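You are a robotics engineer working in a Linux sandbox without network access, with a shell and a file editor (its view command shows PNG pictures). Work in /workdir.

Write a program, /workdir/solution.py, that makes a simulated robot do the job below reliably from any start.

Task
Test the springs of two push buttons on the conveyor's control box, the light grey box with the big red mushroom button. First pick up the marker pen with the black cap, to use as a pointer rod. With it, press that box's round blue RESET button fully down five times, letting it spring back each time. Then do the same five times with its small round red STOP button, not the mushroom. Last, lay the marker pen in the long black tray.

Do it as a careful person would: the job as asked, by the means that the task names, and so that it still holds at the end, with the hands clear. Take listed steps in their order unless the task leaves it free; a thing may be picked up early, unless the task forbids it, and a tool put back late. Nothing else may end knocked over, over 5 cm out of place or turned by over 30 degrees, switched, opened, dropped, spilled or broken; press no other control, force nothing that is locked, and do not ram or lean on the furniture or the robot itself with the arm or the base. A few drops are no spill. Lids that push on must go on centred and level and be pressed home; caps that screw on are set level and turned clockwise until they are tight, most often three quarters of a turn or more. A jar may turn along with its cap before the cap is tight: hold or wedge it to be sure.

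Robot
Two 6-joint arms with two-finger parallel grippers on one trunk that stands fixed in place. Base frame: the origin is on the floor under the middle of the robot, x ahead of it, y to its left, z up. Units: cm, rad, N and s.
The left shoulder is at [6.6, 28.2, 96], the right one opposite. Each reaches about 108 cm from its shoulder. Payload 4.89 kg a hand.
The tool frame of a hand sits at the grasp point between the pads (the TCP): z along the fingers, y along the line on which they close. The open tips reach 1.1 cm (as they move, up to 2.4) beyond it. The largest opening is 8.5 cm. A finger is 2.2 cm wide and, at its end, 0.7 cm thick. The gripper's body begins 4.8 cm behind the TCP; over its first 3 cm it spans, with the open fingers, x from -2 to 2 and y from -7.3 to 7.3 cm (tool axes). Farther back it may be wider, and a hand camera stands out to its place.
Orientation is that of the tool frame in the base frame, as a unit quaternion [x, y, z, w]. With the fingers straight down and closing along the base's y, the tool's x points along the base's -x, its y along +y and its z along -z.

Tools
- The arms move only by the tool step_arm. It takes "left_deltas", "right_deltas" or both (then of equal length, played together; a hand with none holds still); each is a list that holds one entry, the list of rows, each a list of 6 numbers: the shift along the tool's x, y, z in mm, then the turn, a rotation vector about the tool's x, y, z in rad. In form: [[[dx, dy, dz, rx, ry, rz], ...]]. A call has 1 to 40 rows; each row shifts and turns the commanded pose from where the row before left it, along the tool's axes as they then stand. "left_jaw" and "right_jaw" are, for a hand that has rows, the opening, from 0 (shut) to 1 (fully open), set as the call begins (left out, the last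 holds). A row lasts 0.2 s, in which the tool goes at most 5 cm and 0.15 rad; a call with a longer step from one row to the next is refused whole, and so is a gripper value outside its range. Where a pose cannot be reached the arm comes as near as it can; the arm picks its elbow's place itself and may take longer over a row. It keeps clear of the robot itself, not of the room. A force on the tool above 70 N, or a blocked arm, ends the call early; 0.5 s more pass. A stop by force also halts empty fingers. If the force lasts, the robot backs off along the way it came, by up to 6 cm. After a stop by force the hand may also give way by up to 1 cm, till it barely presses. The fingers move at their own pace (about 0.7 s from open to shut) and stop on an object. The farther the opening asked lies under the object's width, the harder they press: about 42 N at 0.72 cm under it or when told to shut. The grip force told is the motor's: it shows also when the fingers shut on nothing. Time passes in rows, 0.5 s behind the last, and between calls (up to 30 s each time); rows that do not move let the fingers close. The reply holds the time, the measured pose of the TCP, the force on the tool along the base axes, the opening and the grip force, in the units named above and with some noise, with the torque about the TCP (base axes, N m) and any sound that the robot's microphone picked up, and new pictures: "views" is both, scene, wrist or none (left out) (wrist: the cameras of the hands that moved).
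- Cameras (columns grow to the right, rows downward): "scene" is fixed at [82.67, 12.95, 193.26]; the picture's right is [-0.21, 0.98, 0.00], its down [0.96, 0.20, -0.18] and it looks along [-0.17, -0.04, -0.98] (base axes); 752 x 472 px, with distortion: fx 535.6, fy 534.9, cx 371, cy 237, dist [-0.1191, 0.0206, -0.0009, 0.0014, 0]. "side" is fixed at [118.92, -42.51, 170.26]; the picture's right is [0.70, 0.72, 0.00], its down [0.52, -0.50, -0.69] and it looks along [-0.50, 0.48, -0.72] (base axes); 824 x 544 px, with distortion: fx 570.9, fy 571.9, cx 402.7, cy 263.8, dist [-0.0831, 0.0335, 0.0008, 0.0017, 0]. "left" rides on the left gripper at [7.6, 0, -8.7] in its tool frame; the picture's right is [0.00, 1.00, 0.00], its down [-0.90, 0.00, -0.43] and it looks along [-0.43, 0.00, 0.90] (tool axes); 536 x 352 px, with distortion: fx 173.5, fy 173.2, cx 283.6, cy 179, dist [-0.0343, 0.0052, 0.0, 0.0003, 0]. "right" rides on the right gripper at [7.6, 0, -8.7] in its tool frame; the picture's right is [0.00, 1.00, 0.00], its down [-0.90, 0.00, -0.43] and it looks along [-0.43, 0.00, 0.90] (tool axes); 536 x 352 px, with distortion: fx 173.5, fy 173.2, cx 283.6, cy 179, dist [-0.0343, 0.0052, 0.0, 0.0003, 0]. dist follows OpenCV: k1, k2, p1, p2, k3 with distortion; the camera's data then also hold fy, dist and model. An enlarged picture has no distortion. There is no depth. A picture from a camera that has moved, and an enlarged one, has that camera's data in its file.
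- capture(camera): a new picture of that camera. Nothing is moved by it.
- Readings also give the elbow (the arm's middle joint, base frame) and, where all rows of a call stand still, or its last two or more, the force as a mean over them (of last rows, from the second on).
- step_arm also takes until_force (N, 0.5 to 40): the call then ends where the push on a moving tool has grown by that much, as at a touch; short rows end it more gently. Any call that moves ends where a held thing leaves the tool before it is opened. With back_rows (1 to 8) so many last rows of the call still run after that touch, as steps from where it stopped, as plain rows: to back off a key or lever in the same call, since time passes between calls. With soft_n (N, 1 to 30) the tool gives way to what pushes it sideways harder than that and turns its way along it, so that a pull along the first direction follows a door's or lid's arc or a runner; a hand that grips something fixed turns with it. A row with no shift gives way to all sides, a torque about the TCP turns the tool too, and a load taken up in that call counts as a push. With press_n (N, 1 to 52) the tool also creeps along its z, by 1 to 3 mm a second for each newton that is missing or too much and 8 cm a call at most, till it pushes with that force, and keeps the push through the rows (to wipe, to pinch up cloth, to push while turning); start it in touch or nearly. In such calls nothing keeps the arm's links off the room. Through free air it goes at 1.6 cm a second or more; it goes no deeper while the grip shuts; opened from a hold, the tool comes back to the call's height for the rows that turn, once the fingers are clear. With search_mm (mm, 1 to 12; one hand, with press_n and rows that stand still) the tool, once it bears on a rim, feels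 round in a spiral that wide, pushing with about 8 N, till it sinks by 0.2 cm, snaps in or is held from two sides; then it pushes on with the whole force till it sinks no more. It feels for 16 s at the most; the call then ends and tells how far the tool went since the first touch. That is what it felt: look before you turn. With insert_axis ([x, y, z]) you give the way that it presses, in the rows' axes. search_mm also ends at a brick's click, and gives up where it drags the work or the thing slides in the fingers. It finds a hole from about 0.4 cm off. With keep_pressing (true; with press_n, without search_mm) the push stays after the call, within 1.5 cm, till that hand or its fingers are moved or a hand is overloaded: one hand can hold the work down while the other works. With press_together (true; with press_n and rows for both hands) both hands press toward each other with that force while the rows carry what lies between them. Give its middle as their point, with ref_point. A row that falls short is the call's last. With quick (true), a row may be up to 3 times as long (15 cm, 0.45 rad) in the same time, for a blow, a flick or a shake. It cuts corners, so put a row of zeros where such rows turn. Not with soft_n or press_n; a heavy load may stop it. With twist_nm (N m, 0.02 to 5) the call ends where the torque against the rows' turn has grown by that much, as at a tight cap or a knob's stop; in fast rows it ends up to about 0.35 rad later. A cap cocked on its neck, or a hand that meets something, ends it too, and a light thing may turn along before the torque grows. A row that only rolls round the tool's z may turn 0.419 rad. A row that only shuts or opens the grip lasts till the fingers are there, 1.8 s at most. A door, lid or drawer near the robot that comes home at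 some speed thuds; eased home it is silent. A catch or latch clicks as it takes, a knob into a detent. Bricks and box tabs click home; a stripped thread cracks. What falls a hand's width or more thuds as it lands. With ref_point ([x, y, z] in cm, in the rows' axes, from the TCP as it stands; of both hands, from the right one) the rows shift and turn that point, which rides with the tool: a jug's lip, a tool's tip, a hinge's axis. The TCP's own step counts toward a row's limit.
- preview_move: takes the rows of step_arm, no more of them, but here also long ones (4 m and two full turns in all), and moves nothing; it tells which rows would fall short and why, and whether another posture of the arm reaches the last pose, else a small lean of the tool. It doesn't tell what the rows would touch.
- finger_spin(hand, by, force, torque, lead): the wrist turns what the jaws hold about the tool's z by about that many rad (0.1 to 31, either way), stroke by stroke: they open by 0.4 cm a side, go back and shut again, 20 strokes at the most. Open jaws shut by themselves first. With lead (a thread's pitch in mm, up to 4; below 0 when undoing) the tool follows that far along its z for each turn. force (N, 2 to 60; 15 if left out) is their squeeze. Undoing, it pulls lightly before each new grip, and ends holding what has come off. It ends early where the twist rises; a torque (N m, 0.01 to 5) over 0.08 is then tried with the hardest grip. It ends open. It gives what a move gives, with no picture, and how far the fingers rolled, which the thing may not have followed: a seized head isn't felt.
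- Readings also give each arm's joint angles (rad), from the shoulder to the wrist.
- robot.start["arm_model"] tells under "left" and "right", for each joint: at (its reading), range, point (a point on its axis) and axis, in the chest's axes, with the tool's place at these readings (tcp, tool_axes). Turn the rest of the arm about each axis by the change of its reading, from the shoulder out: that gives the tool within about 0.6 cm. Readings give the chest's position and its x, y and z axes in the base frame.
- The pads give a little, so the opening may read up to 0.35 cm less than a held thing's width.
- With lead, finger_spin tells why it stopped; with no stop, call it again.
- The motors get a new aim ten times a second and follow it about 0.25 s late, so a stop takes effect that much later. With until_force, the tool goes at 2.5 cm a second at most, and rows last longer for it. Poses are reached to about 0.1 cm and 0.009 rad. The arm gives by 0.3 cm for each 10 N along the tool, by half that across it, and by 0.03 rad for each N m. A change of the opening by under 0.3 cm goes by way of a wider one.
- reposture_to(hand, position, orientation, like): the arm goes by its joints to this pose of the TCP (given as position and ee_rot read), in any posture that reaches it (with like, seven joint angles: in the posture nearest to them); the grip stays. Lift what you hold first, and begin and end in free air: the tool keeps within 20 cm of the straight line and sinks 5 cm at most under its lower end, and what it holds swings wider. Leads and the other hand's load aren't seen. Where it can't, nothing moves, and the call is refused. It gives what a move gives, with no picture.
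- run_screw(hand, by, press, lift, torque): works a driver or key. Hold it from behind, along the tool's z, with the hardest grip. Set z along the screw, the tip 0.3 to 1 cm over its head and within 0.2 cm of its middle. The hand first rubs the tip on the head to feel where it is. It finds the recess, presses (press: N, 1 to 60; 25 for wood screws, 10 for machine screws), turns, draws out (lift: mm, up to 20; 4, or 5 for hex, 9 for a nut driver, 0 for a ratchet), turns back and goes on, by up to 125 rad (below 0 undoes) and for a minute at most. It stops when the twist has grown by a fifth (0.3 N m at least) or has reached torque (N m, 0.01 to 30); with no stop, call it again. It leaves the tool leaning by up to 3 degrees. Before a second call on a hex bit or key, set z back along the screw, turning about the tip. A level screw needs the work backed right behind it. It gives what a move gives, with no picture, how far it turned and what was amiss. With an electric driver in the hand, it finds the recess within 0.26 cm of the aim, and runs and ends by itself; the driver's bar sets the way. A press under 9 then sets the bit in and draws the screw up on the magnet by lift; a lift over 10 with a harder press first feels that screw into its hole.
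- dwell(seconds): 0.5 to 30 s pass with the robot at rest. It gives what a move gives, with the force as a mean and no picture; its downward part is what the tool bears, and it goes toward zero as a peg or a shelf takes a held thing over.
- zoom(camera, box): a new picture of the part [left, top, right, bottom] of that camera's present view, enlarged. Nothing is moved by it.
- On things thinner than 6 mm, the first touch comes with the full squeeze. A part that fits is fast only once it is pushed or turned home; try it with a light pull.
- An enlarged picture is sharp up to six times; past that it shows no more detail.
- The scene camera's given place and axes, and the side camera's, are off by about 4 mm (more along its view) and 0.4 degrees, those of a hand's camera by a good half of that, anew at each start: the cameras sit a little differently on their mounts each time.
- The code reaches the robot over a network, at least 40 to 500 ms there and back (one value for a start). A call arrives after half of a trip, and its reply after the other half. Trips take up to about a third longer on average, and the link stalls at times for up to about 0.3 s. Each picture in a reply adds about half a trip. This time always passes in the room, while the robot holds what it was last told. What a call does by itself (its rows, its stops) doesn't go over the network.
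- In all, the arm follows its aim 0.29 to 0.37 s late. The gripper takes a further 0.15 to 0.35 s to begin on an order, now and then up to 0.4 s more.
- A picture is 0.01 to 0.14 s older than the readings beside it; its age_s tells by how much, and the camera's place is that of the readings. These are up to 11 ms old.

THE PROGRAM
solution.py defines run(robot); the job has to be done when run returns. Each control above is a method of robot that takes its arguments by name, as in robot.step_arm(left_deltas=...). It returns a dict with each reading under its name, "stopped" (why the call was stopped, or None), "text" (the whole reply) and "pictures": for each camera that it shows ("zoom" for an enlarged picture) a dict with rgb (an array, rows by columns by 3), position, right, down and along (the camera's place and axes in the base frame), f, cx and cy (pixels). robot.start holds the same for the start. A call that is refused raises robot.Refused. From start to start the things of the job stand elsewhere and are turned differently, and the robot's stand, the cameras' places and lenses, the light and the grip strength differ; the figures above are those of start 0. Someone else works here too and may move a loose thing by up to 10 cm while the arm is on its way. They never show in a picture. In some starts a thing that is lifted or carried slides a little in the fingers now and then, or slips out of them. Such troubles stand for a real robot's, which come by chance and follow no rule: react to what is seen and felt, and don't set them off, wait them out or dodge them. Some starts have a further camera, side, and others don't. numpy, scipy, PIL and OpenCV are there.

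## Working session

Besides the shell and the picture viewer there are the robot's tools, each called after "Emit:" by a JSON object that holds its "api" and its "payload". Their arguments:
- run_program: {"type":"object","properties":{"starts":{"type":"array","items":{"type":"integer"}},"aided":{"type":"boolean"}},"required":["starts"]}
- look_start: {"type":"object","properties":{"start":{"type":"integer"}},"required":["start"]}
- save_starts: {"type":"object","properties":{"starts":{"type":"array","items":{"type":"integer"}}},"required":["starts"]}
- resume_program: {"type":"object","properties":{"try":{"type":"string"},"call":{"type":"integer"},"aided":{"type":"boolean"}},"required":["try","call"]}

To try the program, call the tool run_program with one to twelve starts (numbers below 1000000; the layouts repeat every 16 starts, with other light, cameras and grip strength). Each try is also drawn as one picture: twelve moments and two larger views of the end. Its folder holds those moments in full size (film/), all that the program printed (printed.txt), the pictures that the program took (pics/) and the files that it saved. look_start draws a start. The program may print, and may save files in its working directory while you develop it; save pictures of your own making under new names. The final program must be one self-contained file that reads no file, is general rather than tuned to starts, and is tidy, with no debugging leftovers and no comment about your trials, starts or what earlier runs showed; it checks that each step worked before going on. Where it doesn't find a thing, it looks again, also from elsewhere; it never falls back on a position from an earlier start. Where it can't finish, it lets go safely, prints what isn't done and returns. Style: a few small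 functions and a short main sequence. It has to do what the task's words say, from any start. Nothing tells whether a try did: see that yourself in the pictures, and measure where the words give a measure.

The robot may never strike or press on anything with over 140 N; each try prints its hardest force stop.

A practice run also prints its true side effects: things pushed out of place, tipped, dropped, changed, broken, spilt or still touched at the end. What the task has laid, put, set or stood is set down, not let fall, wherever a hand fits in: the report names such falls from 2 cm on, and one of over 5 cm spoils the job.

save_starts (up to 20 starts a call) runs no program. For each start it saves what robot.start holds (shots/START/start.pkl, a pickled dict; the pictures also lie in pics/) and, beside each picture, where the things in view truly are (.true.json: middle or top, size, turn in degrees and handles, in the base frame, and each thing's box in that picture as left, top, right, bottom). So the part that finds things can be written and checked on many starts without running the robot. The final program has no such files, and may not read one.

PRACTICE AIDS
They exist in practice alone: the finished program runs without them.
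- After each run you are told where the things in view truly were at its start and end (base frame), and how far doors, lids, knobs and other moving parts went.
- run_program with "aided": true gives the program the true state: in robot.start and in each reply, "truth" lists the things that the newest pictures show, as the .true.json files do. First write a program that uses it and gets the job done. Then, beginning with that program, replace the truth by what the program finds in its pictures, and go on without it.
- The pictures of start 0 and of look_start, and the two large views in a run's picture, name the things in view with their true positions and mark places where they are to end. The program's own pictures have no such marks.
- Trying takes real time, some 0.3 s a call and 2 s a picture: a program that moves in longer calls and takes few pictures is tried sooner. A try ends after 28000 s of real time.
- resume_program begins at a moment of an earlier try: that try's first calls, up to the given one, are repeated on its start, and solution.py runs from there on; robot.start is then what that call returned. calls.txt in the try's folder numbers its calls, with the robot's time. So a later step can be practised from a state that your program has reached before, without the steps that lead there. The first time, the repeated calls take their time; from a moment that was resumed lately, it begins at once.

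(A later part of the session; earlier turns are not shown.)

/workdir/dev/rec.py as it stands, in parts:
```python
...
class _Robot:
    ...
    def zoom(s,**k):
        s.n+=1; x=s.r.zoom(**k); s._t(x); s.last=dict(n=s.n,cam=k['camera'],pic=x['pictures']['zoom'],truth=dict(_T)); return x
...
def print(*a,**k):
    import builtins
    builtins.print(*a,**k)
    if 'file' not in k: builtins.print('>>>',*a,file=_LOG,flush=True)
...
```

Emit:
{"api": "run_program", "payload": {"starts": [2000,2001,2002,2003,2004,2005,2006,2007,2008,2009,2010,2011], "aided": false}}

```text
start 2000: the program ran to its end; ended at 258 s after 109 calls; force stops 0; side effects: none; picture: runs/029_start2000/film.png
truly, at the start (base frame, cm): marker pen middle [66.4, 18.2, 80.9], turned 38.0 degrees; reset button middle [91.2, 16.0, 86.8], slid to -0.0 (shut 0.0, open 0.4); belt stop button middle [84.0, 16.0, 86.8], slid to -0.0 (shut 0.0, open 0.4); black parts tray top [84.0, -19.9, 80.4], turned 127.0 degrees; main switch middle [84.5, 28.5, 87.4], turned to 90.0 degrees (shut 0.0, open 90.0); belt start button middle [84.0, 21.5, 86.8], slid to -0.0 (shut 0.0, open 0.4); belt direction switch middle [82.8, 10.0, 88.6], turned to -25.0 degrees (shut -25.0, open 25.0)
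truly, at the end (base frame, cm): marker pen middle [82.4, -18.8, 81.2], turned -52.0 degrees; reset button middle [91.2, 16.0, 86.8], slid to -0.0 (shut 0.0, open 0.4); belt stop button middle [84.0, 16.0, 86.8], slid to -0.0 (shut 0.0, open 0.4); black parts tray top [84.0, -19.9, 80.4], turned 127.0 degrees; radio module middle [55.4, -45.0, 81.5], turned -90.0 degrees
truly, parts that move: reset button slides from 0 (shut) to 4 (open) mm: -0 at the start, -0 to 4 on the way, -0 at the end; belt stop button slides from 0 (shut) to 4 (open) mm: -0 at the start, -0 to 4 on the way, -0 at the end; main switch turns from 0 (shut) to 90 (open) degrees: 90 at the start, 90 to 90 on the way, 90 at the end; belt start button slides from 0 (shut) to 4 (open) mm: -0 at the start, -0 to -0 on the way, -0 at the end; belt direction switch turns from -25 (shut) to 25 (open) degrees: -25 at the start, -25 to -25 on the way, -25 at the end; shuttle switch turns from -25 (shut) to 25 (open) degrees: -25 at the start, -25 to -25 on the way, -25 at the end; belt speed dial turns from 0 (shut) to 180 (open) degrees: 90 at the start, 90 to 90 on the way, 90 at the end; emergency stop button slides from 0 (shut) to 8 (open) mm: 0 at the start, 0 to 0 on the way, 0 at the end
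Trying again: the fingers did not close on the pen
Trying again: the pen slipped out of the fingers
Done.

start 2001: the program ran to its end; ended at 156 s after 84 calls; force stops 0; side effects: none; picture: runs/029_start2001/film.png
truly, at the start (base frame, cm): marker pen middle [64.7, 20.6, 80.9], turned -145.0 degrees; reset button middle [91.2, 16.0, 86.8], slid to -0.0 (shut 0.0, open 0.4); belt stop button middle [84.0, 16.0, 86.8], slid to -0.0 (shut 0.0, open 0.4); black parts tray top [63.6, -16.2, 80.4], turned 79.0 degrees; parts tray middle [63.6, -16.2, 81.1], turned 79.0 degrees
truly, at the end (base frame, cm): marker pen middle [63.0, -16.1, 81.3], turned -113.0 degrees; reset button middle [91.2, 16.0, 86.8], slid to -0.0 (shut 0.0, open 0.4); belt stop button middle [84.0, 16.0, 86.8], slid to -0.0 (shut 0.0, open 0.4); black parts tray top [63.6, -16.2, 80.4], turned 79.0 degrees
truly, parts that move: reset button slides from 0 (shut) to 4 (open) mm: -0 at the start, -0 to 4 on the way, -0 at the end; belt stop button slides from 0 (shut) to 4 (open) mm: -0 at the start, -0 to 4 on the way, -0 at the end; belt direction switch turns from -25 (shut) to 25 (open) degrees: -25 at the start, -25 to -25 on the way, -25 at the end; belt start button slides from 0 (shut) to 4 (open) mm: -0 at the start, -0 to -0 on the way, -0 at the end; main switch turns from 0 (shut) to 90 (open) degrees: 90 at the start, 90 to 90 on the way, 90 at the end; shuttle switch turns from -25 (shut) to 25 (open) degrees: -25 at the start, -25 to -25 on the way, -25 at the end; belt speed dial turns from 0 (shut) to 180 (open) degrees: 90 at the start, 90 to 90 on the way, 90 at the end; emergency stop button slides from 0 (shut) to 8 (open) mm: 0 at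 the start, 0 to 0 on the way, 0 at the end
Done.

start 2002: the program ran to its end; ended at 192 s after 82 calls; force stops 0; side effects: none; picture: runs/029_start2002/film.png
truly, at the start (base frame, cm): marker pen middle [47.8, 2.3, 80.9], turned 69.0 degrees; reset button middle [86.2, 21.0, 86.8], slid to -0.0 (shut 0.0, open 0.4); belt stop button middle [79.0, 21.0, 86.8], slid to -0.0 (shut 0.0, open 0.4); black parts tray top [76.4, -19.7, 80.4], turned 119.0 degrees; main switch middle [79.5, 33.5, 87.4], turned to 90.0 degrees (shut 0.0, open 90.0); belt start button middle [79.0, 26.5, 86.8], slid to -0.0 (shut 0.0, open 0.4); belt direction switch middle [77.8, 15.0, 88.6], turned to -25.0 degrees (shut -25.0, open 25.0); emergency stop button middle [88.5, 33.5, 88.9], slid to 0.0 (shut 0.0, open 0.8); kitchen scale tare button middle [76.4, 44.5, 81.9], slid to -0.0 (shut 0.0, open 0.2); belt speed dial middle [86.2, 26.5, 87.2], turned to 90.0 degrees (shut 0.0, open 180.0); shuttle switch middle [85.3, 15.0, 88.6], turned to -25.0 degrees (shut -25.0, open 25.0); kitchen scale middle [85.0, 50.0, 80.9], turned -90.0 degrees
truly, at the end (base frame, cm): marker pen middle [76.7, -19.4, 81.3], turned -73.0 degrees; reset button middle [86.2, 21.0, 86.8], slid to -0.0 (shut 0.0, open 0.4); belt stop button middle [79.0, 21.0, 86.8], slid to -0.0 (shut 0.0, open 0.4); black parts tray top [76.4, -19.7, 80.4], turned 119.0 degrees; radio module middle [52.8, -40.0, 81.5], turned -90.0 degrees
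truly, parts that move: reset button slides from 0 (shut) to 4 (open) mm: -0 at the start, -0 to 4 on the way, -0 at the end; belt stop button slides from 0 (shut) to 4 (open) mm: -0 at the start, -0 to 4 on the way, -0 at the end; main switch turns from 0 (shut) to 90 (open) degrees: 90 at the start, 90 to 90 on the way, 90 at the end; belt start button slides from 0 (shut) to 4 (open) mm: -0 at the start, -0 to -0 on the way, -0 at the end; belt direction switch turns from -25 (shut) to 25 (open) degrees: -25 at the start, -25 to -25 on the way, -25 at the end; emergency stop button slides from 0 (shut) to 8 (open) mm: 0 at the start, 0 to 0 on the way, 0 at the end; kitchen scale tare button slides from 0 (shut) to 2 (open) mm: -0 at the start, -0 to -0 on the way, -0 at the end; belt speed dial turns from 0 (shut) to 180 (open) degrees: 90 at the start, 90 to 90 on the way, 90 at the end
Done.

start 2003: the program ran to its end; ended at 160 s after 83 calls; force stops 0; side effects: none; picture: runs/029_start2003/film.png
truly, at the start (base frame, cm): marker pen middle [65.2, -28.5, 80.9], turned -37.0 degrees; reset button middle [86.2, 21.0, 86.8], slid to -0.0 (shut 0.0, open 0.4); belt stop button middle [79.0, 21.0, 86.8], slid to -0.0 (shut 0.0, open 0.4); black parts tray top [96.1, -14.6, 93.2], turned 76.0 degrees; belt direction switch middle [77.8, 15.0, 88.6], turned to -25.0 degrees (shut -25.0, open 25.0); belt start button middle [79.0, 26.5, 86.8], slid to -0.0 (shut 0.0, open 0.4); main switch middle [79.5, 33.5, 87.4], turned to 90.0 degrees (shut 0.0, open 90.0)
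truly, at the end (base frame, cm): marker pen middle [95.7, -14.8, 94.1], turned 62.0 degrees; reset button middle [86.2, 21.0, 86.8], slid to -0.0 (shut 0.0, open 0.4); belt stop button middle [79.0, 21.0, 86.8], slid to -0.0 (shut 0.0, open 0.4); black parts tray top [96.1, -14.6, 93.2], turned 76.0 degrees
truly, parts that move: reset button slides from 0 (shut) to 4 (open) mm: -0 at the start, -0 to 4 on the way, -0 at the end; belt stop button slides from 0 (shut) to 4 (open) mm: -0 at the start, -0 to 4 on the way, -0 at the end; belt direction switch turns from -25 (shut) to 25 (open) degrees: -25 at the start, -25 to -25 on the way, -25 at the end; belt start button slides from 0 (shut) to 4 (open) mm: -0 at the start, -0 to -0 on the way, -0 at the end; main switch turns from 0 (shut) to 90 (open) degrees: 90 at the start, 90 to 90 on the way, 90 at the end; belt speed dial turns from 0 (shut) to 180 (open) degrees: 90 at the start, 90 to 90 on the way, 90 at the end; shuttle switch turns from -25 (shut) to 25 (open) degrees: -25 at the start, -25 to -25 on the way, -25 at the end; emergency stop button slides from 0 (shut) to 8 (open) mm: 0 at the start, 0 to 0 on the way, 0 at the end
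Done.

start 2004: the program ran to its end; ended at 211 s after 94 calls; force stops 0; side effects: none; picture: runs/029_start2004/film.png
truly, at the start (base frame, cm): marker pen middle [62.9, -0.9, 80.9], turned -19.0 degrees; reset button middle [81.2, 11.0, 86.8], slid to -0.0 (shut 0.0, open 0.4); belt stop button middle [74.0, 11.0, 86.8], slid to -0.0 (shut 0.0, open 0.4); black parts tray top [78.6, -15.6, 80.4], turned -167.0 degrees; main switch middle [74.5, 23.5, 87.4], turned to 90.0 degrees (shut 0.0, open 90.0); belt start button middle [74.0, 16.5, 86.8], slid to -0.0 (shut 0.0, open 0.4); belt direction switch middle [72.8, 5.0, 88.6], turned to -25.0 degrees (shut -25.0, open 25.0); kitchen scale tare button middle [71.4, 34.5, 81.9], slid to -0.0 (shut 0.0, open 0.2)
truly, at the end (base frame, cm): marker pen middle [74.1, -16.4, 81.3], turned 37.0 degrees; reset button middle [81.2, 11.0, 86.8], slid to -0.0 (shut 0.0, open 0.4); belt stop button middle [74.0, 11.0, 86.8], slid to -0.0 (shut 0.0, open 0.4); black parts tray top [78.6, -15.6, 80.4], turned -167.0 degrees; radio module middle [58.0, -46.5, 81.5], turned -90.0 degrees
truly, parts that move: reset button slides from 0 (shut) to 4 (open) mm: -0 at the start, -0 to 4 on the way, -0 at the end; belt stop button slides from 0 (shut) to 4 (open) mm: -0 at the start, -0 to 4 on the way, -0 at the end; main switch turns from 0 (shut) to 90 (open) degrees: 90 at the start, 90 to 90 on the way, 90 at the end; belt start button slides from 0 (shut) to 4 (open) mm: -0 at the start, -0 to -0 on the way, -0 at the end; belt direction switch turns from -25 (shut) to 25 (open) degrees: -25 at the start, -25 to -25 on the way, -25 at the end; kitchen scale tare button slides from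 0 (shut) to 2 (open) mm: -0 at the start, -0 to -0 on the way, -0 at the end; belt speed dial turns from 0 (shut) to 180 (open) degrees: 90 at the start, 90 to 90 on the way, 90 at the end; shuttle switch turns from -25 (shut) to 25 (open) degrees: -25 at the start, -25 to -25 on the way, -25 at the end
Trying again: the fingers did not close on the pen
Done.

start 2005: the program ran to its end; ended at 218 s after 101 calls; force stops 0; side effects: none; picture: runs/029_start2005/film.png
truly, at the start (base frame, cm): marker pen middle [67.6, 10.2, 80.9], turned -100.0 degrees; reset button middle [86.2, 16.0, 86.8], slid to -0.0 (shut 0.0, open 0.4); belt stop button middle [79.0, 16.0, 86.8], slid to -0.0 (shut 0.0, open 0.4); black parts tray top [72.3, -20.5, 80.4], turned -123.0 degrees
truly, at the end (base frame, cm): marker pen middle [72.0, -21.1, 81.4], turned 71.0 degrees; reset button middle [86.2, 16.0, 86.8], slid to -0.0 (shut 0.0, open 0.4); belt stop button middle [79.0, 16.0, 86.8], slid to -0.0 (shut 0.0, open 0.4); black parts tray top [72.3, -20.5, 80.4], turned -123.0 degrees; radio module middle [48.6, -45.0, 81.5], turned -90.0 degrees
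truly, parts that move: reset button slides from 0 (shut) to 4 (open) mm: -0 at the start, -0 to 4 on the way, -0 at the end; belt stop button slides from 0 (shut) to 4 (open) mm: -0 at the start, -0 to 4 on the way, -0 at the end; belt direction switch turns from -25 (shut) to 25 (open) degrees: -25 at the start, -25 to -25 on the way, -25 at the end; belt start button slides from 0 (shut) to 4 (open) mm: -0 at the start, -0 to -0 on the way, -0 at the end; shuttle switch turns from -25 (shut) to 25 (open) degrees: -25 at the start, -25 to -25 on the way, -25 at the end; main switch turns from 0 (shut) to 90 (open) degrees: 90 at the start, 90 to 90 on the way, 90 at the end; belt speed dial turns from 0 (shut) to 180 (open) degrees: 90 at the start, 90 to 90 on the way, 90 at the end; emergency stop button slides from 0 (shut) to 8 (open) mm: 0 at the start, 0 to 0 on the way, 0 at the end
Trying again: the fingers did not close on the pen
Done.

start 2006: the program ran to its end; ended at 162 s after 83 calls; force stops 0; side effects: none; picture: runs/029_start2006/film.png
truly, at the start (base frame, cm): marker pen middle [58.4, -3.1, 80.9], turned 114.0 degrees; reset button middle [86.2, 16.0, 86.8], slid to -0.0 (shut 0.0, open 0.4); belt stop button middle [79.0, 16.0, 86.8], slid to -0.0 (shut 0.0, open 0.4); black parts tray top [60.3, -21.9, 80.4], turned 167.0 degrees; main switch middle [79.5, 28.5, 87.4], turned to 90.0 degrees (shut 0.0, open 90.0); kitchen scale tare button middle [76.4, 39.5, 81.9], slid to -0.0 (shut 0.0, open 0.2); belt start button middle [79.0, 21.5, 86.8], slid to -0.0 (shut 0.0, open 0.4); emergency stop button middle [88.5, 28.5, 88.9], slid to 0.0 (shut 0.0, open 0.8); belt direction switch middle [77.8, 10.0, 88.6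], turned to -25.0 degrees (shut -25.0, open 25.0); belt speed dial middle [86.2, 21.5, 87.2], turned to 90.0 degrees (shut 0.0, open 180.0); parts tray middle [60.3, -21.9, 81.1], turned 167.0 degrees; kitchen scale middle [85.0, 45.0, 80.9], turned -90.0 degrees
truly, at the end (base frame, cm): marker pen middle [60.7, -21.7, 81.3], turned -13.0 degrees; reset button middle [86.2, 16.0, 86.8], slid to -0.0 (shut 0.0, open 0.4); belt stop button middle [79.0, 16.0, 86.8], slid to -0.0 (shut 0.0, open 0.4); black parts tray top [60.3, -21.9, 80.4], turned 167.0 degrees
truly, parts that move: reset button slides from 0 (shut) to 4 (open) mm: -0 at the start, -0 to 4 on the way, -0 at the end; belt stop button slides from 0 (shut) to 4 (open) mm: -0 at the start, -0 to 4 on the way, -0 at the end; main switch turns from 0 (shut) to 90 (open) degrees: 90 at the start, 90 to 90 on the way, 90 at the end; kitchen scale tare button slides from 0 (shut) to 2 (open) mm: -0 at the start, -0 to -0 on the way, -0 at the end; belt start button slides from 0 (shut) to 4 (open) mm: -0 at the start, -0 to -0 on the way, -0 at the end; emergency stop button slides from 0 (shut) to 8 (open) mm: 0 at the start, 0 to 0 on the way, 0 at the end; belt direction switch turns from -25 (shut) to 25 (open) degrees: -25 at the start, -25 to -25 on the way, -25 at the end; belt speed dial turns from 0 (shut) to 180 (open) degrees: 90 at the start, 90 to 90 on the way, 90 at the end
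Done.

start 2007: the program ran to its end; ended at 159 s after 81 calls; force stops 0; side effects: none; picture: runs/029_start2007/film.png
truly, at the start (base frame, cm): marker pen middle [62.1, -17.1, 80.9], turned -85.0 degrees; reset button middle [91.2, 16.0, 86.8], slid to -0.0 (shut 0.0, open 0.4); belt stop button middle [84.0, 16.0, 86.8], slid to -0.0 (shut 0.0, open 0.4); black parts tray top [83.8, -9.0, 80.4], turned 89.0 degrees; belt direction switch middle [82.8, 10.0, 88.6], turned to -25.0 degrees (shut -25.0, open 25.0); belt start button middle [84.0, 21.5, 86.8], slid to -0.0 (shut 0.0, open 0.4); main switch middle [84.5, 28.5, 87.4], turned to 90.0 degrees (shut 0.0, open 90.0)
truly, at the end (base frame, cm): marker pen middle [83.4, -10.4, 81.3], turned -80.0 degrees; reset button middle [91.2, 16.0, 86.8], slid to -0.0 (shut 0.0, open 0.4); belt stop button middle [84.0, 16.0, 86.8], slid to -0.0 (shut 0.0, open 0.4); black parts tray top [83.8, -9.0, 80.4], turned 89.0 degrees; radio module middle [58.8, -45.0, 81.5], turned -90.0 degrees
truly, parts that move: reset button slides from 0 (shut) to 4 (open) mm: -0 at the start, -0 to 4 on the way, -0 at the end; belt stop button slides from 0 (shut) to 4 (open) mm: -0 at the start, -0 to 4 on the way, -0 at the end; belt direction switch turns from -25 (shut) to 25 (open) degrees: -25 at the start, -25 to -25 on the way, -25 at the end; belt start button slides from 0 (shut) to 4 (open) mm: -0 at the start, -0 to -0 on the way, -0 at the end; main switch turns from 0 (shut) to 90 (open) degrees: 90 at the start, 90 to 90 on the way, 90 at the end; shuttle switch turns from -25 (shut) to 25 (open) degrees: -25 at the start, -25 to -25 on the way, -25 at the end; belt speed dial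 turns from 0 (shut) to 180 (open) degrees: 90 at the start, 90 to 90 on the way, 90 at the end; emergency stop button slides from 0 (shut) to 8 (open) mm: 0 at the start, 0 to 0 on the way, 0 at the end
Done.

start 2008: the program ran to its end; ended at 159 s after 80 calls; force stops 0; side effects: none; picture: runs/029_start2008/film.png
truly, at the start (base frame, cm): marker pen middle [52.2, -12.8, 80.9], turned 54.0 degrees; reset button middle [81.2, 21.0, 86.8], slid to -0.0 (shut 0.0, open 0.4); belt stop button middle [74.0, 21.0, 86.8], slid to -0.0 (shut 0.0, open 0.4); black parts tray top [76.7, -9.0, 80.4], turned -77.0 degrees; main switch middle [74.5, 33.5, 87.4], turned to 90.0 degrees (shut 0.0, open 90.0); belt start button middle [74.0, 26.5, 86.8], slid to -0.0 (shut 0.0, open 0.4); belt direction switch middle [72.8, 15.0, 88.6], turned to -25.0 degrees (shut -25.0, open 25.0); emergency stop button middle [83.5, 33.5, 88.9], slid to 0.0 (shut 0.0, open 0.8); kitchen scale tare button middle [71.4, 44.5, 81.9], slid to -0.0 (shut 0.0, open 0.2); belt speed dial middle [81.2, 26.5, 87.2], turned to 90.0 degrees (shut 0.0, open 180.0); shuttle switch middle [80.3, 15.0, 88.6], turned to -25.0 degrees (shut -25.0, open 25.0)
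truly, at the end (base frame, cm): marker pen middle [74.8, -6.0, 81.3], turned -65.0 degrees; reset button middle [81.2, 21.0, 86.8], slid to -0.0 (shut 0.0, open 0.4); belt stop button middle [74.0, 21.0, 86.8], slid to -0.0 (shut 0.0, open 0.4); black parts tray top [76.7, -9.0, 80.4], turned -77.0 degrees
truly, parts that move: reset button slides from 0 (shut) to 4 (open) mm: -0 at the start, -0 to 4 on the way, -0 at the end; belt stop button slides from 0 (shut) to 4 (open) mm: -0 at the start, -0 to 4 on the way, -0 at the end; main switch turns from 0 (shut) to 90 (open) degrees: 90 at the start, 90 to 90 on the way, 90 at the end; belt start button slides from 0 (shut) to 4 (open) mm: -0 at the start, -0 to -0 on the way, -0 at the end; belt direction switch turns from -25 (shut) to 25 (open) degrees: -25 at the start, -25 to -25 on the way, -25 at the end; emergency stop button slides from 0 (shut) to 8 (open) mm: 0 at the start, 0 to 0 on the way, 0 at the end; kitchen scale tare button slides from 0 (shut) to 2 (open) mm: -0 at the start, -0 to -0 on the way, -0 at the end; belt speed dial turns from 0 (shut) to 180 (open) degrees: 90 at the start, 90 to 90 on the way, 90 at the end
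Done.

start 2009: the program ran to its end; ended at 156 s after 78 calls; force stops 0; side effects: none; picture: runs/029_start2009/film.png
truly, at the start (base frame, cm): marker pen middle [50.8, 12.1, 80.9], turned 8.0 degrees; reset button middle [86.2, 16.0, 86.8], slid to -0.0 (shut 0.0, open 0.4); belt stop button middle [79.0, 16.0, 86.8], slid to -0.0 (shut 0.0, open 0.4); black parts tray top [99.0, -20.4, 93.3], turned -10.0 degrees; main switch middle [79.5, 28.5, 87.4], turned to 90.0 degrees (shut 0.0, open 90.0); kitchen scale tare button middle [76.4, 39.5, 81.9], slid to -0.0 (shut 0.0, open 0.2); belt start button middle [79.0, 21.5, 86.8], slid to -0.0 (shut 0.0, open 0.4); emergency stop button middle [88.5, 28.5, 88.9], slid to 0.0 (shut 0.0, open 0.8); belt speed dial middle [86.2, 21.5, 87.2], turned to 90.0 degrees (shut 0.0, open 180.0); kitchen scale middle [85.0, 45.0, 80.9], turned -90.0 degrees; belt direction switch middle [77.8, 10.0, 88.6], turned to -25.0 degrees (shut -25.0, open 25.0)
truly, at the end (base frame, cm): marker pen middle [99.0, -20.3, 94.2], turned -21.0 degrees; reset button middle [86.2, 16.0, 86.8], slid to -0.0 (shut 0.0, open 0.4); belt stop button middle [79.0, 16.0, 86.8], slid to -0.0 (shut 0.0, open 0.4); black parts tray top [99.0, -20.4, 93.3], turned -10.0 degrees; radio module middle [63.0, -50.5, 81.5], turned -90.0 degrees
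truly, parts that move: reset button slides from 0 (shut) to 4 (open) mm: -0 at the start, -0 to 4 on the way, -0 at the end; belt stop button slides from 0 (shut) to 4 (open) mm: -0 at the start, -0 to 4 on the way, -0 at the end; main switch turns from 0 (shut) to 90 (open) degrees: 90 at the start, 90 to 90 on the way, 90 at the end; kitchen scale tare button slides from 0 (shut) to 2 (open) mm: -0 at the start, -0 to -0 on the way, -0 at the end; belt start button slides from 0 (shut) to 4 (open) mm: -0 at the start, -0 to -0 on the way, -0 at the end; emergency stop button slides from 0 (shut) to 8 (open) mm: 0 at the start, 0 to 0 on the way, 0 at the end; belt speed dial turns from 0 (shut) to 180 (open) degrees: 90 at the start, 90 to 90 on the way, 90 at the end; belt direction switch turns from -25 (shut) to 25 (open) degrees: -25 at the start, -25 to -25 on the way, -25 at the end
Done.

start 2010: the program ran to its end; ended at 174 s after 78 calls; force stops 0; side effects: none; picture: runs/029_start2010/film.png
truly, at the start (base frame, cm): marker pen middle [59.9, 22.1, 80.9], turned 9.0 degrees; reset button middle [86.2, 21.0, 86.8], slid to -0.0 (shut 0.0, open 0.4); belt stop button middle [79.0, 21.0, 86.8], slid to -0.0 (shut 0.0, open 0.4); black parts tray top [57.0, 2.0, 80.4], turned 1.0 degrees; parts tray middle [57.0, 2.0, 81.1], turned 1.0 degrees; radio module middle [49.5, -40.0, 81.5], turned -90.0 degrees; main switch middle [79.5, 33.5, 87.4], turned to 90.0 degrees (shut 0.0, open 90.0); belt start button middle [79.0, 26.5, 86.8], slid to -0.0 (shut 0.0, open 0.4); belt direction switch middle [77.8, 15.0, 88.6], turned to -25.0 degrees (shut -25.0, open 25.0)
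truly, at the end (base frame, cm): marker pen middle [57.3, 2.4, 81.3], turned -179.0 degrees; reset button middle [86.2, 21.0, 86.8], slid to -0.0 (shut 0.0, open 0.4); belt stop button middle [79.0, 21.0, 86.8], slid to -0.0 (shut 0.0, open 0.4); black parts tray top [57.0, 2.0, 80.4], turned 1.0 degrees; radio module middle [49.5, -40.0, 81.5], turned -90.0 degrees
truly, parts that move: reset button slides from 0 (shut) to 4 (open) mm: -0 at the start, -0 to 4 on the way, -0 at the end; belt stop button slides from 0 (shut) to 4 (open) mm: -0 at the start, -0 to 4 on the way, -0 at the end; main switch turns from 0 (shut) to 90 (open) degrees: 90 at the start, 90 to 90 on the way, 90 at the end; belt start button slides from 0 (shut) to 4 (open) mm: -0 at the start, -0 to -0 on the way, -0 at the end; belt direction switch turns from -25 (shut) to 25 (open) degrees: -25 at the start, -25 to -25 on the way, -25 at the end; belt speed dial turns from 0 (shut) to 180 (open) degrees: 90 at the start, 90 to 90 on the way, 90 at the end; shuttle switch turns from -25 (shut) to 25 (open) degrees: -25 at the start, -25 to -25 on the way, -25 at the end; emergency stop button slides from 0 (shut) to 8 (open) mm: 0 at the start, 0 to 0 on the way, 0 at the end
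Done.

start 2011: the program ran to its end; ended at 155 s after 85 calls; force stops 0; side effects: none; picture: runs/029_start2011/film.png
truly, at the start (base frame, cm): marker pen middle [64.7, -7.5, 80.9], turned -154.0 degrees; reset button middle [91.2, 21.0, 86.8], slid to -0.0 (shut 0.0, open 0.4); belt stop button middle [84.0, 21.0, 86.8], slid to -0.0 (shut 0.0, open 0.4); black parts tray top [86.9, -11.8, 80.4], turned -82.0 degrees; main switch middle [84.5, 33.5, 87.4], turned to 90.0 degrees (shut 0.0, open 90.0); belt start button middle [84.0, 26.5, 86.8], slid to -0.0 (shut 0.0, open 0.4); belt direction switch middle [82.8, 15.0, 88.6], turned to -25.0 degrees (shut -25.0, open 25.0)
truly, at the end (base frame, cm): marker pen middle [85.1, -7.4, 81.3], turned -70.0 degrees; reset button middle [91.2, 21.0, 86.8], slid to -0.0 (shut 0.0, open 0.4); belt stop button middle [84.0, 21.0, 86.8], slid to -0.0 (shut 0.0, open 0.4); black parts tray top [86.9, -11.8, 80.4], turned -82.0 degrees
truly, parts that move: reset button slides from 0 (shut) to 4 (open) mm: -0 at the start, -0 to 4 on the way, -0 at the end; belt stop button slides from 0 (shut) to 4 (open) mm: -0 at the start, -0 to 4 on the way, -0 at the end; main switch turns from 0 (shut) to 90 (open) degrees: 90 at the start, 90 to 90 on the way, 90 at the end; belt start button slides from 0 (shut) to 4 (open) mm: -0 at the start, -0 to -0 on the way, -0 at the end; belt direction switch turns from -25 (shut) to 25 (open) degrees: -25 at the start, -25 to -25 on the way, -25 at the end; belt speed dial turns from 0 (shut) to 180 (open) degrees: 90 at the start, 90 to 90 on the way, 90 at the end; shuttle switch turns from -25 (shut) to 25 (open) degrees: -25 at the start,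 -25 to -25 on the way, -25 at the end; emergency stop button slides from 0 (shut) to 8 (open) mm: 0 at the start, 0 to 0 on the way, 0 at the end
Done.
```

```bash
cd /workdir; md5sum solution.py; ls runs/029_start2004 runs/029_start2004/pics | head -60; head -c 3500 runs/029_start2004/calls.txt; echo; for d in runs/029_*; do echo "$d press calls: $(grep -c press_n $d/calls.txt)"; done
```

```text
a40efcd95ad56d7552efb81d859144bf  solution.py
runs/029_start2004:
calls.txt
film
film.png
pics
printed.txt
solution.py

runs/029_start2004/pics:
000_left.json
000_left.png
000_right.json
000_right.png
000_scene.json
000_scene.png
000_side.json
000_side.png
004_zoom.json
004_zoom.png
007_zoom.json
007_zoom.png
010_zoom.json
010_zoom.png
013_zoom.json
013_zoom.png
014_zoom.json
014_zoom.png
017_zoom.json
017_zoom.png
031_zoom.json
031_zoom.png
032_zoom.json
032_zoom.png
035_zoom.json
035_zoom.png
044_zoom.json
044_zoom.png
048_zoom.json
048_zoom.png
051_zoom.json
051_zoom.png
056_zoom.json
056_zoom.png
060_zoom.json
060_zoom.png
065_zoom.json
065_zoom.png
069_zoom.json
069_zoom.png
077_zoom.json
077_zoom.png
079_zoom.json
079_zoom.png
085_zoom.json
085_zoom.png
089_zoom.json
089_zoom.png
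094_zoom.json
094_zoom.png
099_zoom.json
1 3.4 s step_arm
2 7.8 s step_arm
3 8.0 s zoom
4 14.0 s step_arm
5 14.2 s zoom
6 22.1 s step_arm
7 22.4 s zoom
8 28.3 s step_arm
9 28.7 s zoom
10 32.0 s zoom
11 47.5 s step_arm
12 47.7 s zoom
13 50.5 s step_arm
14 51.8 s step_arm
15 52.8 s step_arm
16 59.4 s step_arm
17 60.4 s step_arm
18 62.6 s step_arm
19 64.2 s step_arm
20 65.9 s step_arm
21 72.7 s step_arm
22 73.0 s zoom
23 76.1 s zoom
24 91.8 s step_arm
25 92.0 s zoom
26 95.0 s step_arm
27 96.2 s step_arm
28 97.2 s step_arm
29 103.5 s step_arm
30 104.5 s step_arm
31 106.7 s step_arm
32 107.1 s zoom
33 108.9 s step_arm
34 117.2 s step_arm
35 117.4 s zoom
36 119.1 s step_arm
37 120.1 s step_arm
38 120.3 s zoom
39 123.2 s step_arm
40 124.2 s step_arm
41 125.2 s step_arm
42 125.4 s zoom
43 128.2 s step_arm
44 129.2 s step_arm
45 130.2 s step_arm
46 130.4 s zoom
47 133.3 s step_arm
48 134.3 s step_arm
49 135.3 s step_arm
50 135.6 s zoom
51 138.3 s step_arm
52 139.3 s step_arm
53 140.4 s step_arm
54 140.6 s zoom
55 143.5 s step_arm
56 144.5 s step_arm
57 145.5 s step_arm
58 146.6 s step_arm
59 148.9 s step_arm
60 149.1 s zoom
61 150.7 s step_arm
62 151.0 s zoom
63 153.8 s step_arm
64 154.8 s step_arm
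65 155.8 s step_arm
66 156.8 s step_arm
67 157.1 s zoom
68 160.0 s step_arm
69 161.0 s step_arm
70 162.0 s step_arm
71 162.3 s zoom
72 165.2 s step_arm
73 166.3 s step_arm
74 167.3 s step_arm
75 167.5 s zoom
76 170.6 s step_arm
77 171.6 s step_arm
78 172.6 s step_arm
79 173.6 s step_arm
80 173.9 s zoom
81 176.9 s step_arm
82 177.9 s step_arm
83 178.9 s step_arm
84 180.0 s step_arm
85 188.6 s step_arm
86 188.8 s zoom
87 191.3 s step_arm
88 192.3 s step_arm
89 197.3 s step_arm
90 198.9 s step_arm
91 200.5 s step_arm
92 206.7 s step_arm
93 207.0 s zoom
94 211.2 s zoom

runs/029_start2000 press calls: 0
runs/029_start2001 press calls: 0
runs/029_start2002 press calls: 0
runs/029_start2003 press calls: 0
runs/029_start2004 press calls: 0
runs/029_start2005 press calls: 0
runs/029_start2006 press calls: 0
runs/029_start2007 press calls: 0
runs/029_start2008 press calls: 0
runs/029_start2009 press calls: 0
runs/029_start2010 press calls: 0
runs/029_start2011 press calls: 0
```

View /workdir/runs/029_start2004/film.png

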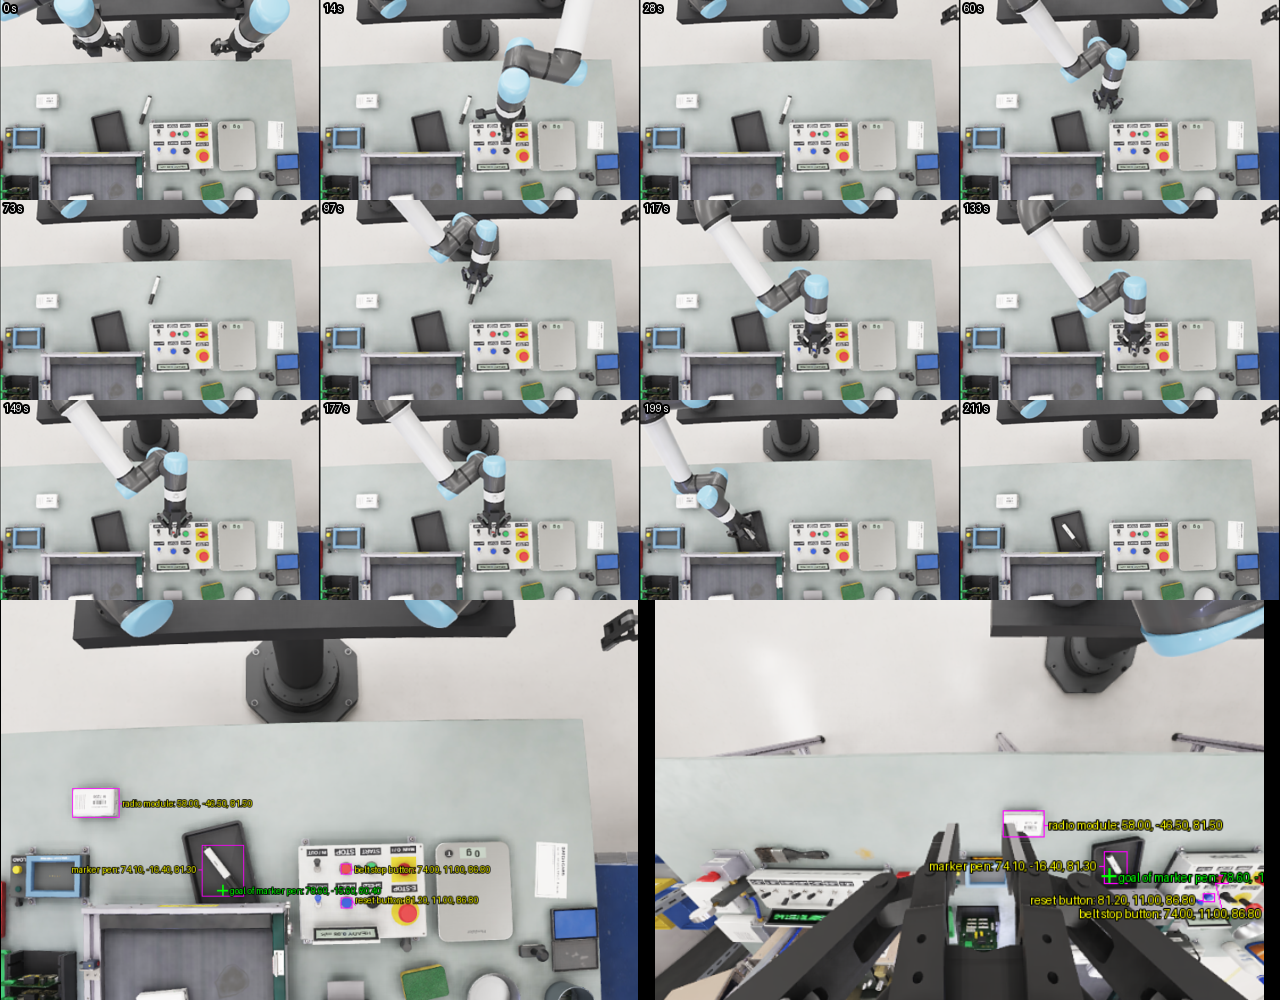

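```bash
cd /workdir; python - <<'E'
import glob
from PIL import Image
for d in sorted(glob.glob('runs/029_*')):
    c=[l.split() for l in open(d+'/calls.txt')]
    t=[float(x[1]) for x in c]; k=[x[3] for x in c]
    # a press: a picture, one move of about 3 s, then a lift of about 1 s
    n=[i for i in range(2,len(c)-1) if k[i-1]=='zoom' and k[i]==k[i+1]=='step_arm' and k[i-2]=='step_arm' and t[i-1]-t[i-2]<1.6 and t[i-2]-t[i-3]<3 and 2.3<t[i]-t[i-1]<5 and t[i+1]-t[i]<2]
    print(d,len(n),[round(t[i]) for i in n])
W=Image.new('RGB',(1600,640))
for r,s in enumerate((2000,2005)):
    z=sorted(glob.glob(f'runs/029_start{s}/pics/*zoom.png'))
    for j,i in enumerate((4,5,7,8)):
        im=Image.open(z[i]); im.thumbnail((400,320)); W.paste(im,(400*j,320*r)); print(z[i])
W.save('dev/o5.png')
E
```

```text
runs/029_start2000 10 [167, 171, 176, 182, 188, 200, 205, 212, 218, 224]
runs/029_start2001 10 [72, 77, 82, 88, 93, 104, 110, 115, 121, 126]
runs/029_start2002 10 [86, 92, 99, 105, 111, 127, 133, 141, 148, 155]
runs/029_start2003 10 [73, 80, 84, 90, 96, 108, 113, 119, 123, 128]
runs/029_start2004 10 [123, 128, 133, 138, 144, 154, 160, 165, 171, 177]
runs/029_start2005 10 [120, 125, 131, 138, 145, 156, 165, 172, 177, 184]
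runs/029_start2006 10 [72, 77, 83, 88, 94, 106, 112, 118, 123, 128]
runs/029_start2007 10 [76, 81, 87, 92, 97, 107, 112, 117, 122, 127]
runs/029_start2008 10 [73, 78, 84, 88, 93, 104, 109, 114, 120, 125]
runs/029_start2009 10 [73, 78, 83, 88, 94, 104, 109, 114, 118, 124]
runs/029_start2010 10 [82, 88, 94, 100, 106, 118, 124, 129, 137, 143]
runs/029_start2011 10 [73, 79, 83, 88, 93, 105, 109, 114, 119, 124]
runs/029_start2000/pics/014_zoom.png
runs/029_start2000/pics/017_zoom.png
runs/029_start2000/pics/032_zoom.png
runs/029_start2000/pics/035_zoom.png
runs/029_start2005/pics/014_zoom.png
runs/029_start2005/pics/017_zoom.png
runs/029_start2005/pics/032_zoom.png
runs/029_start2005/pics/035_zoom.png
```

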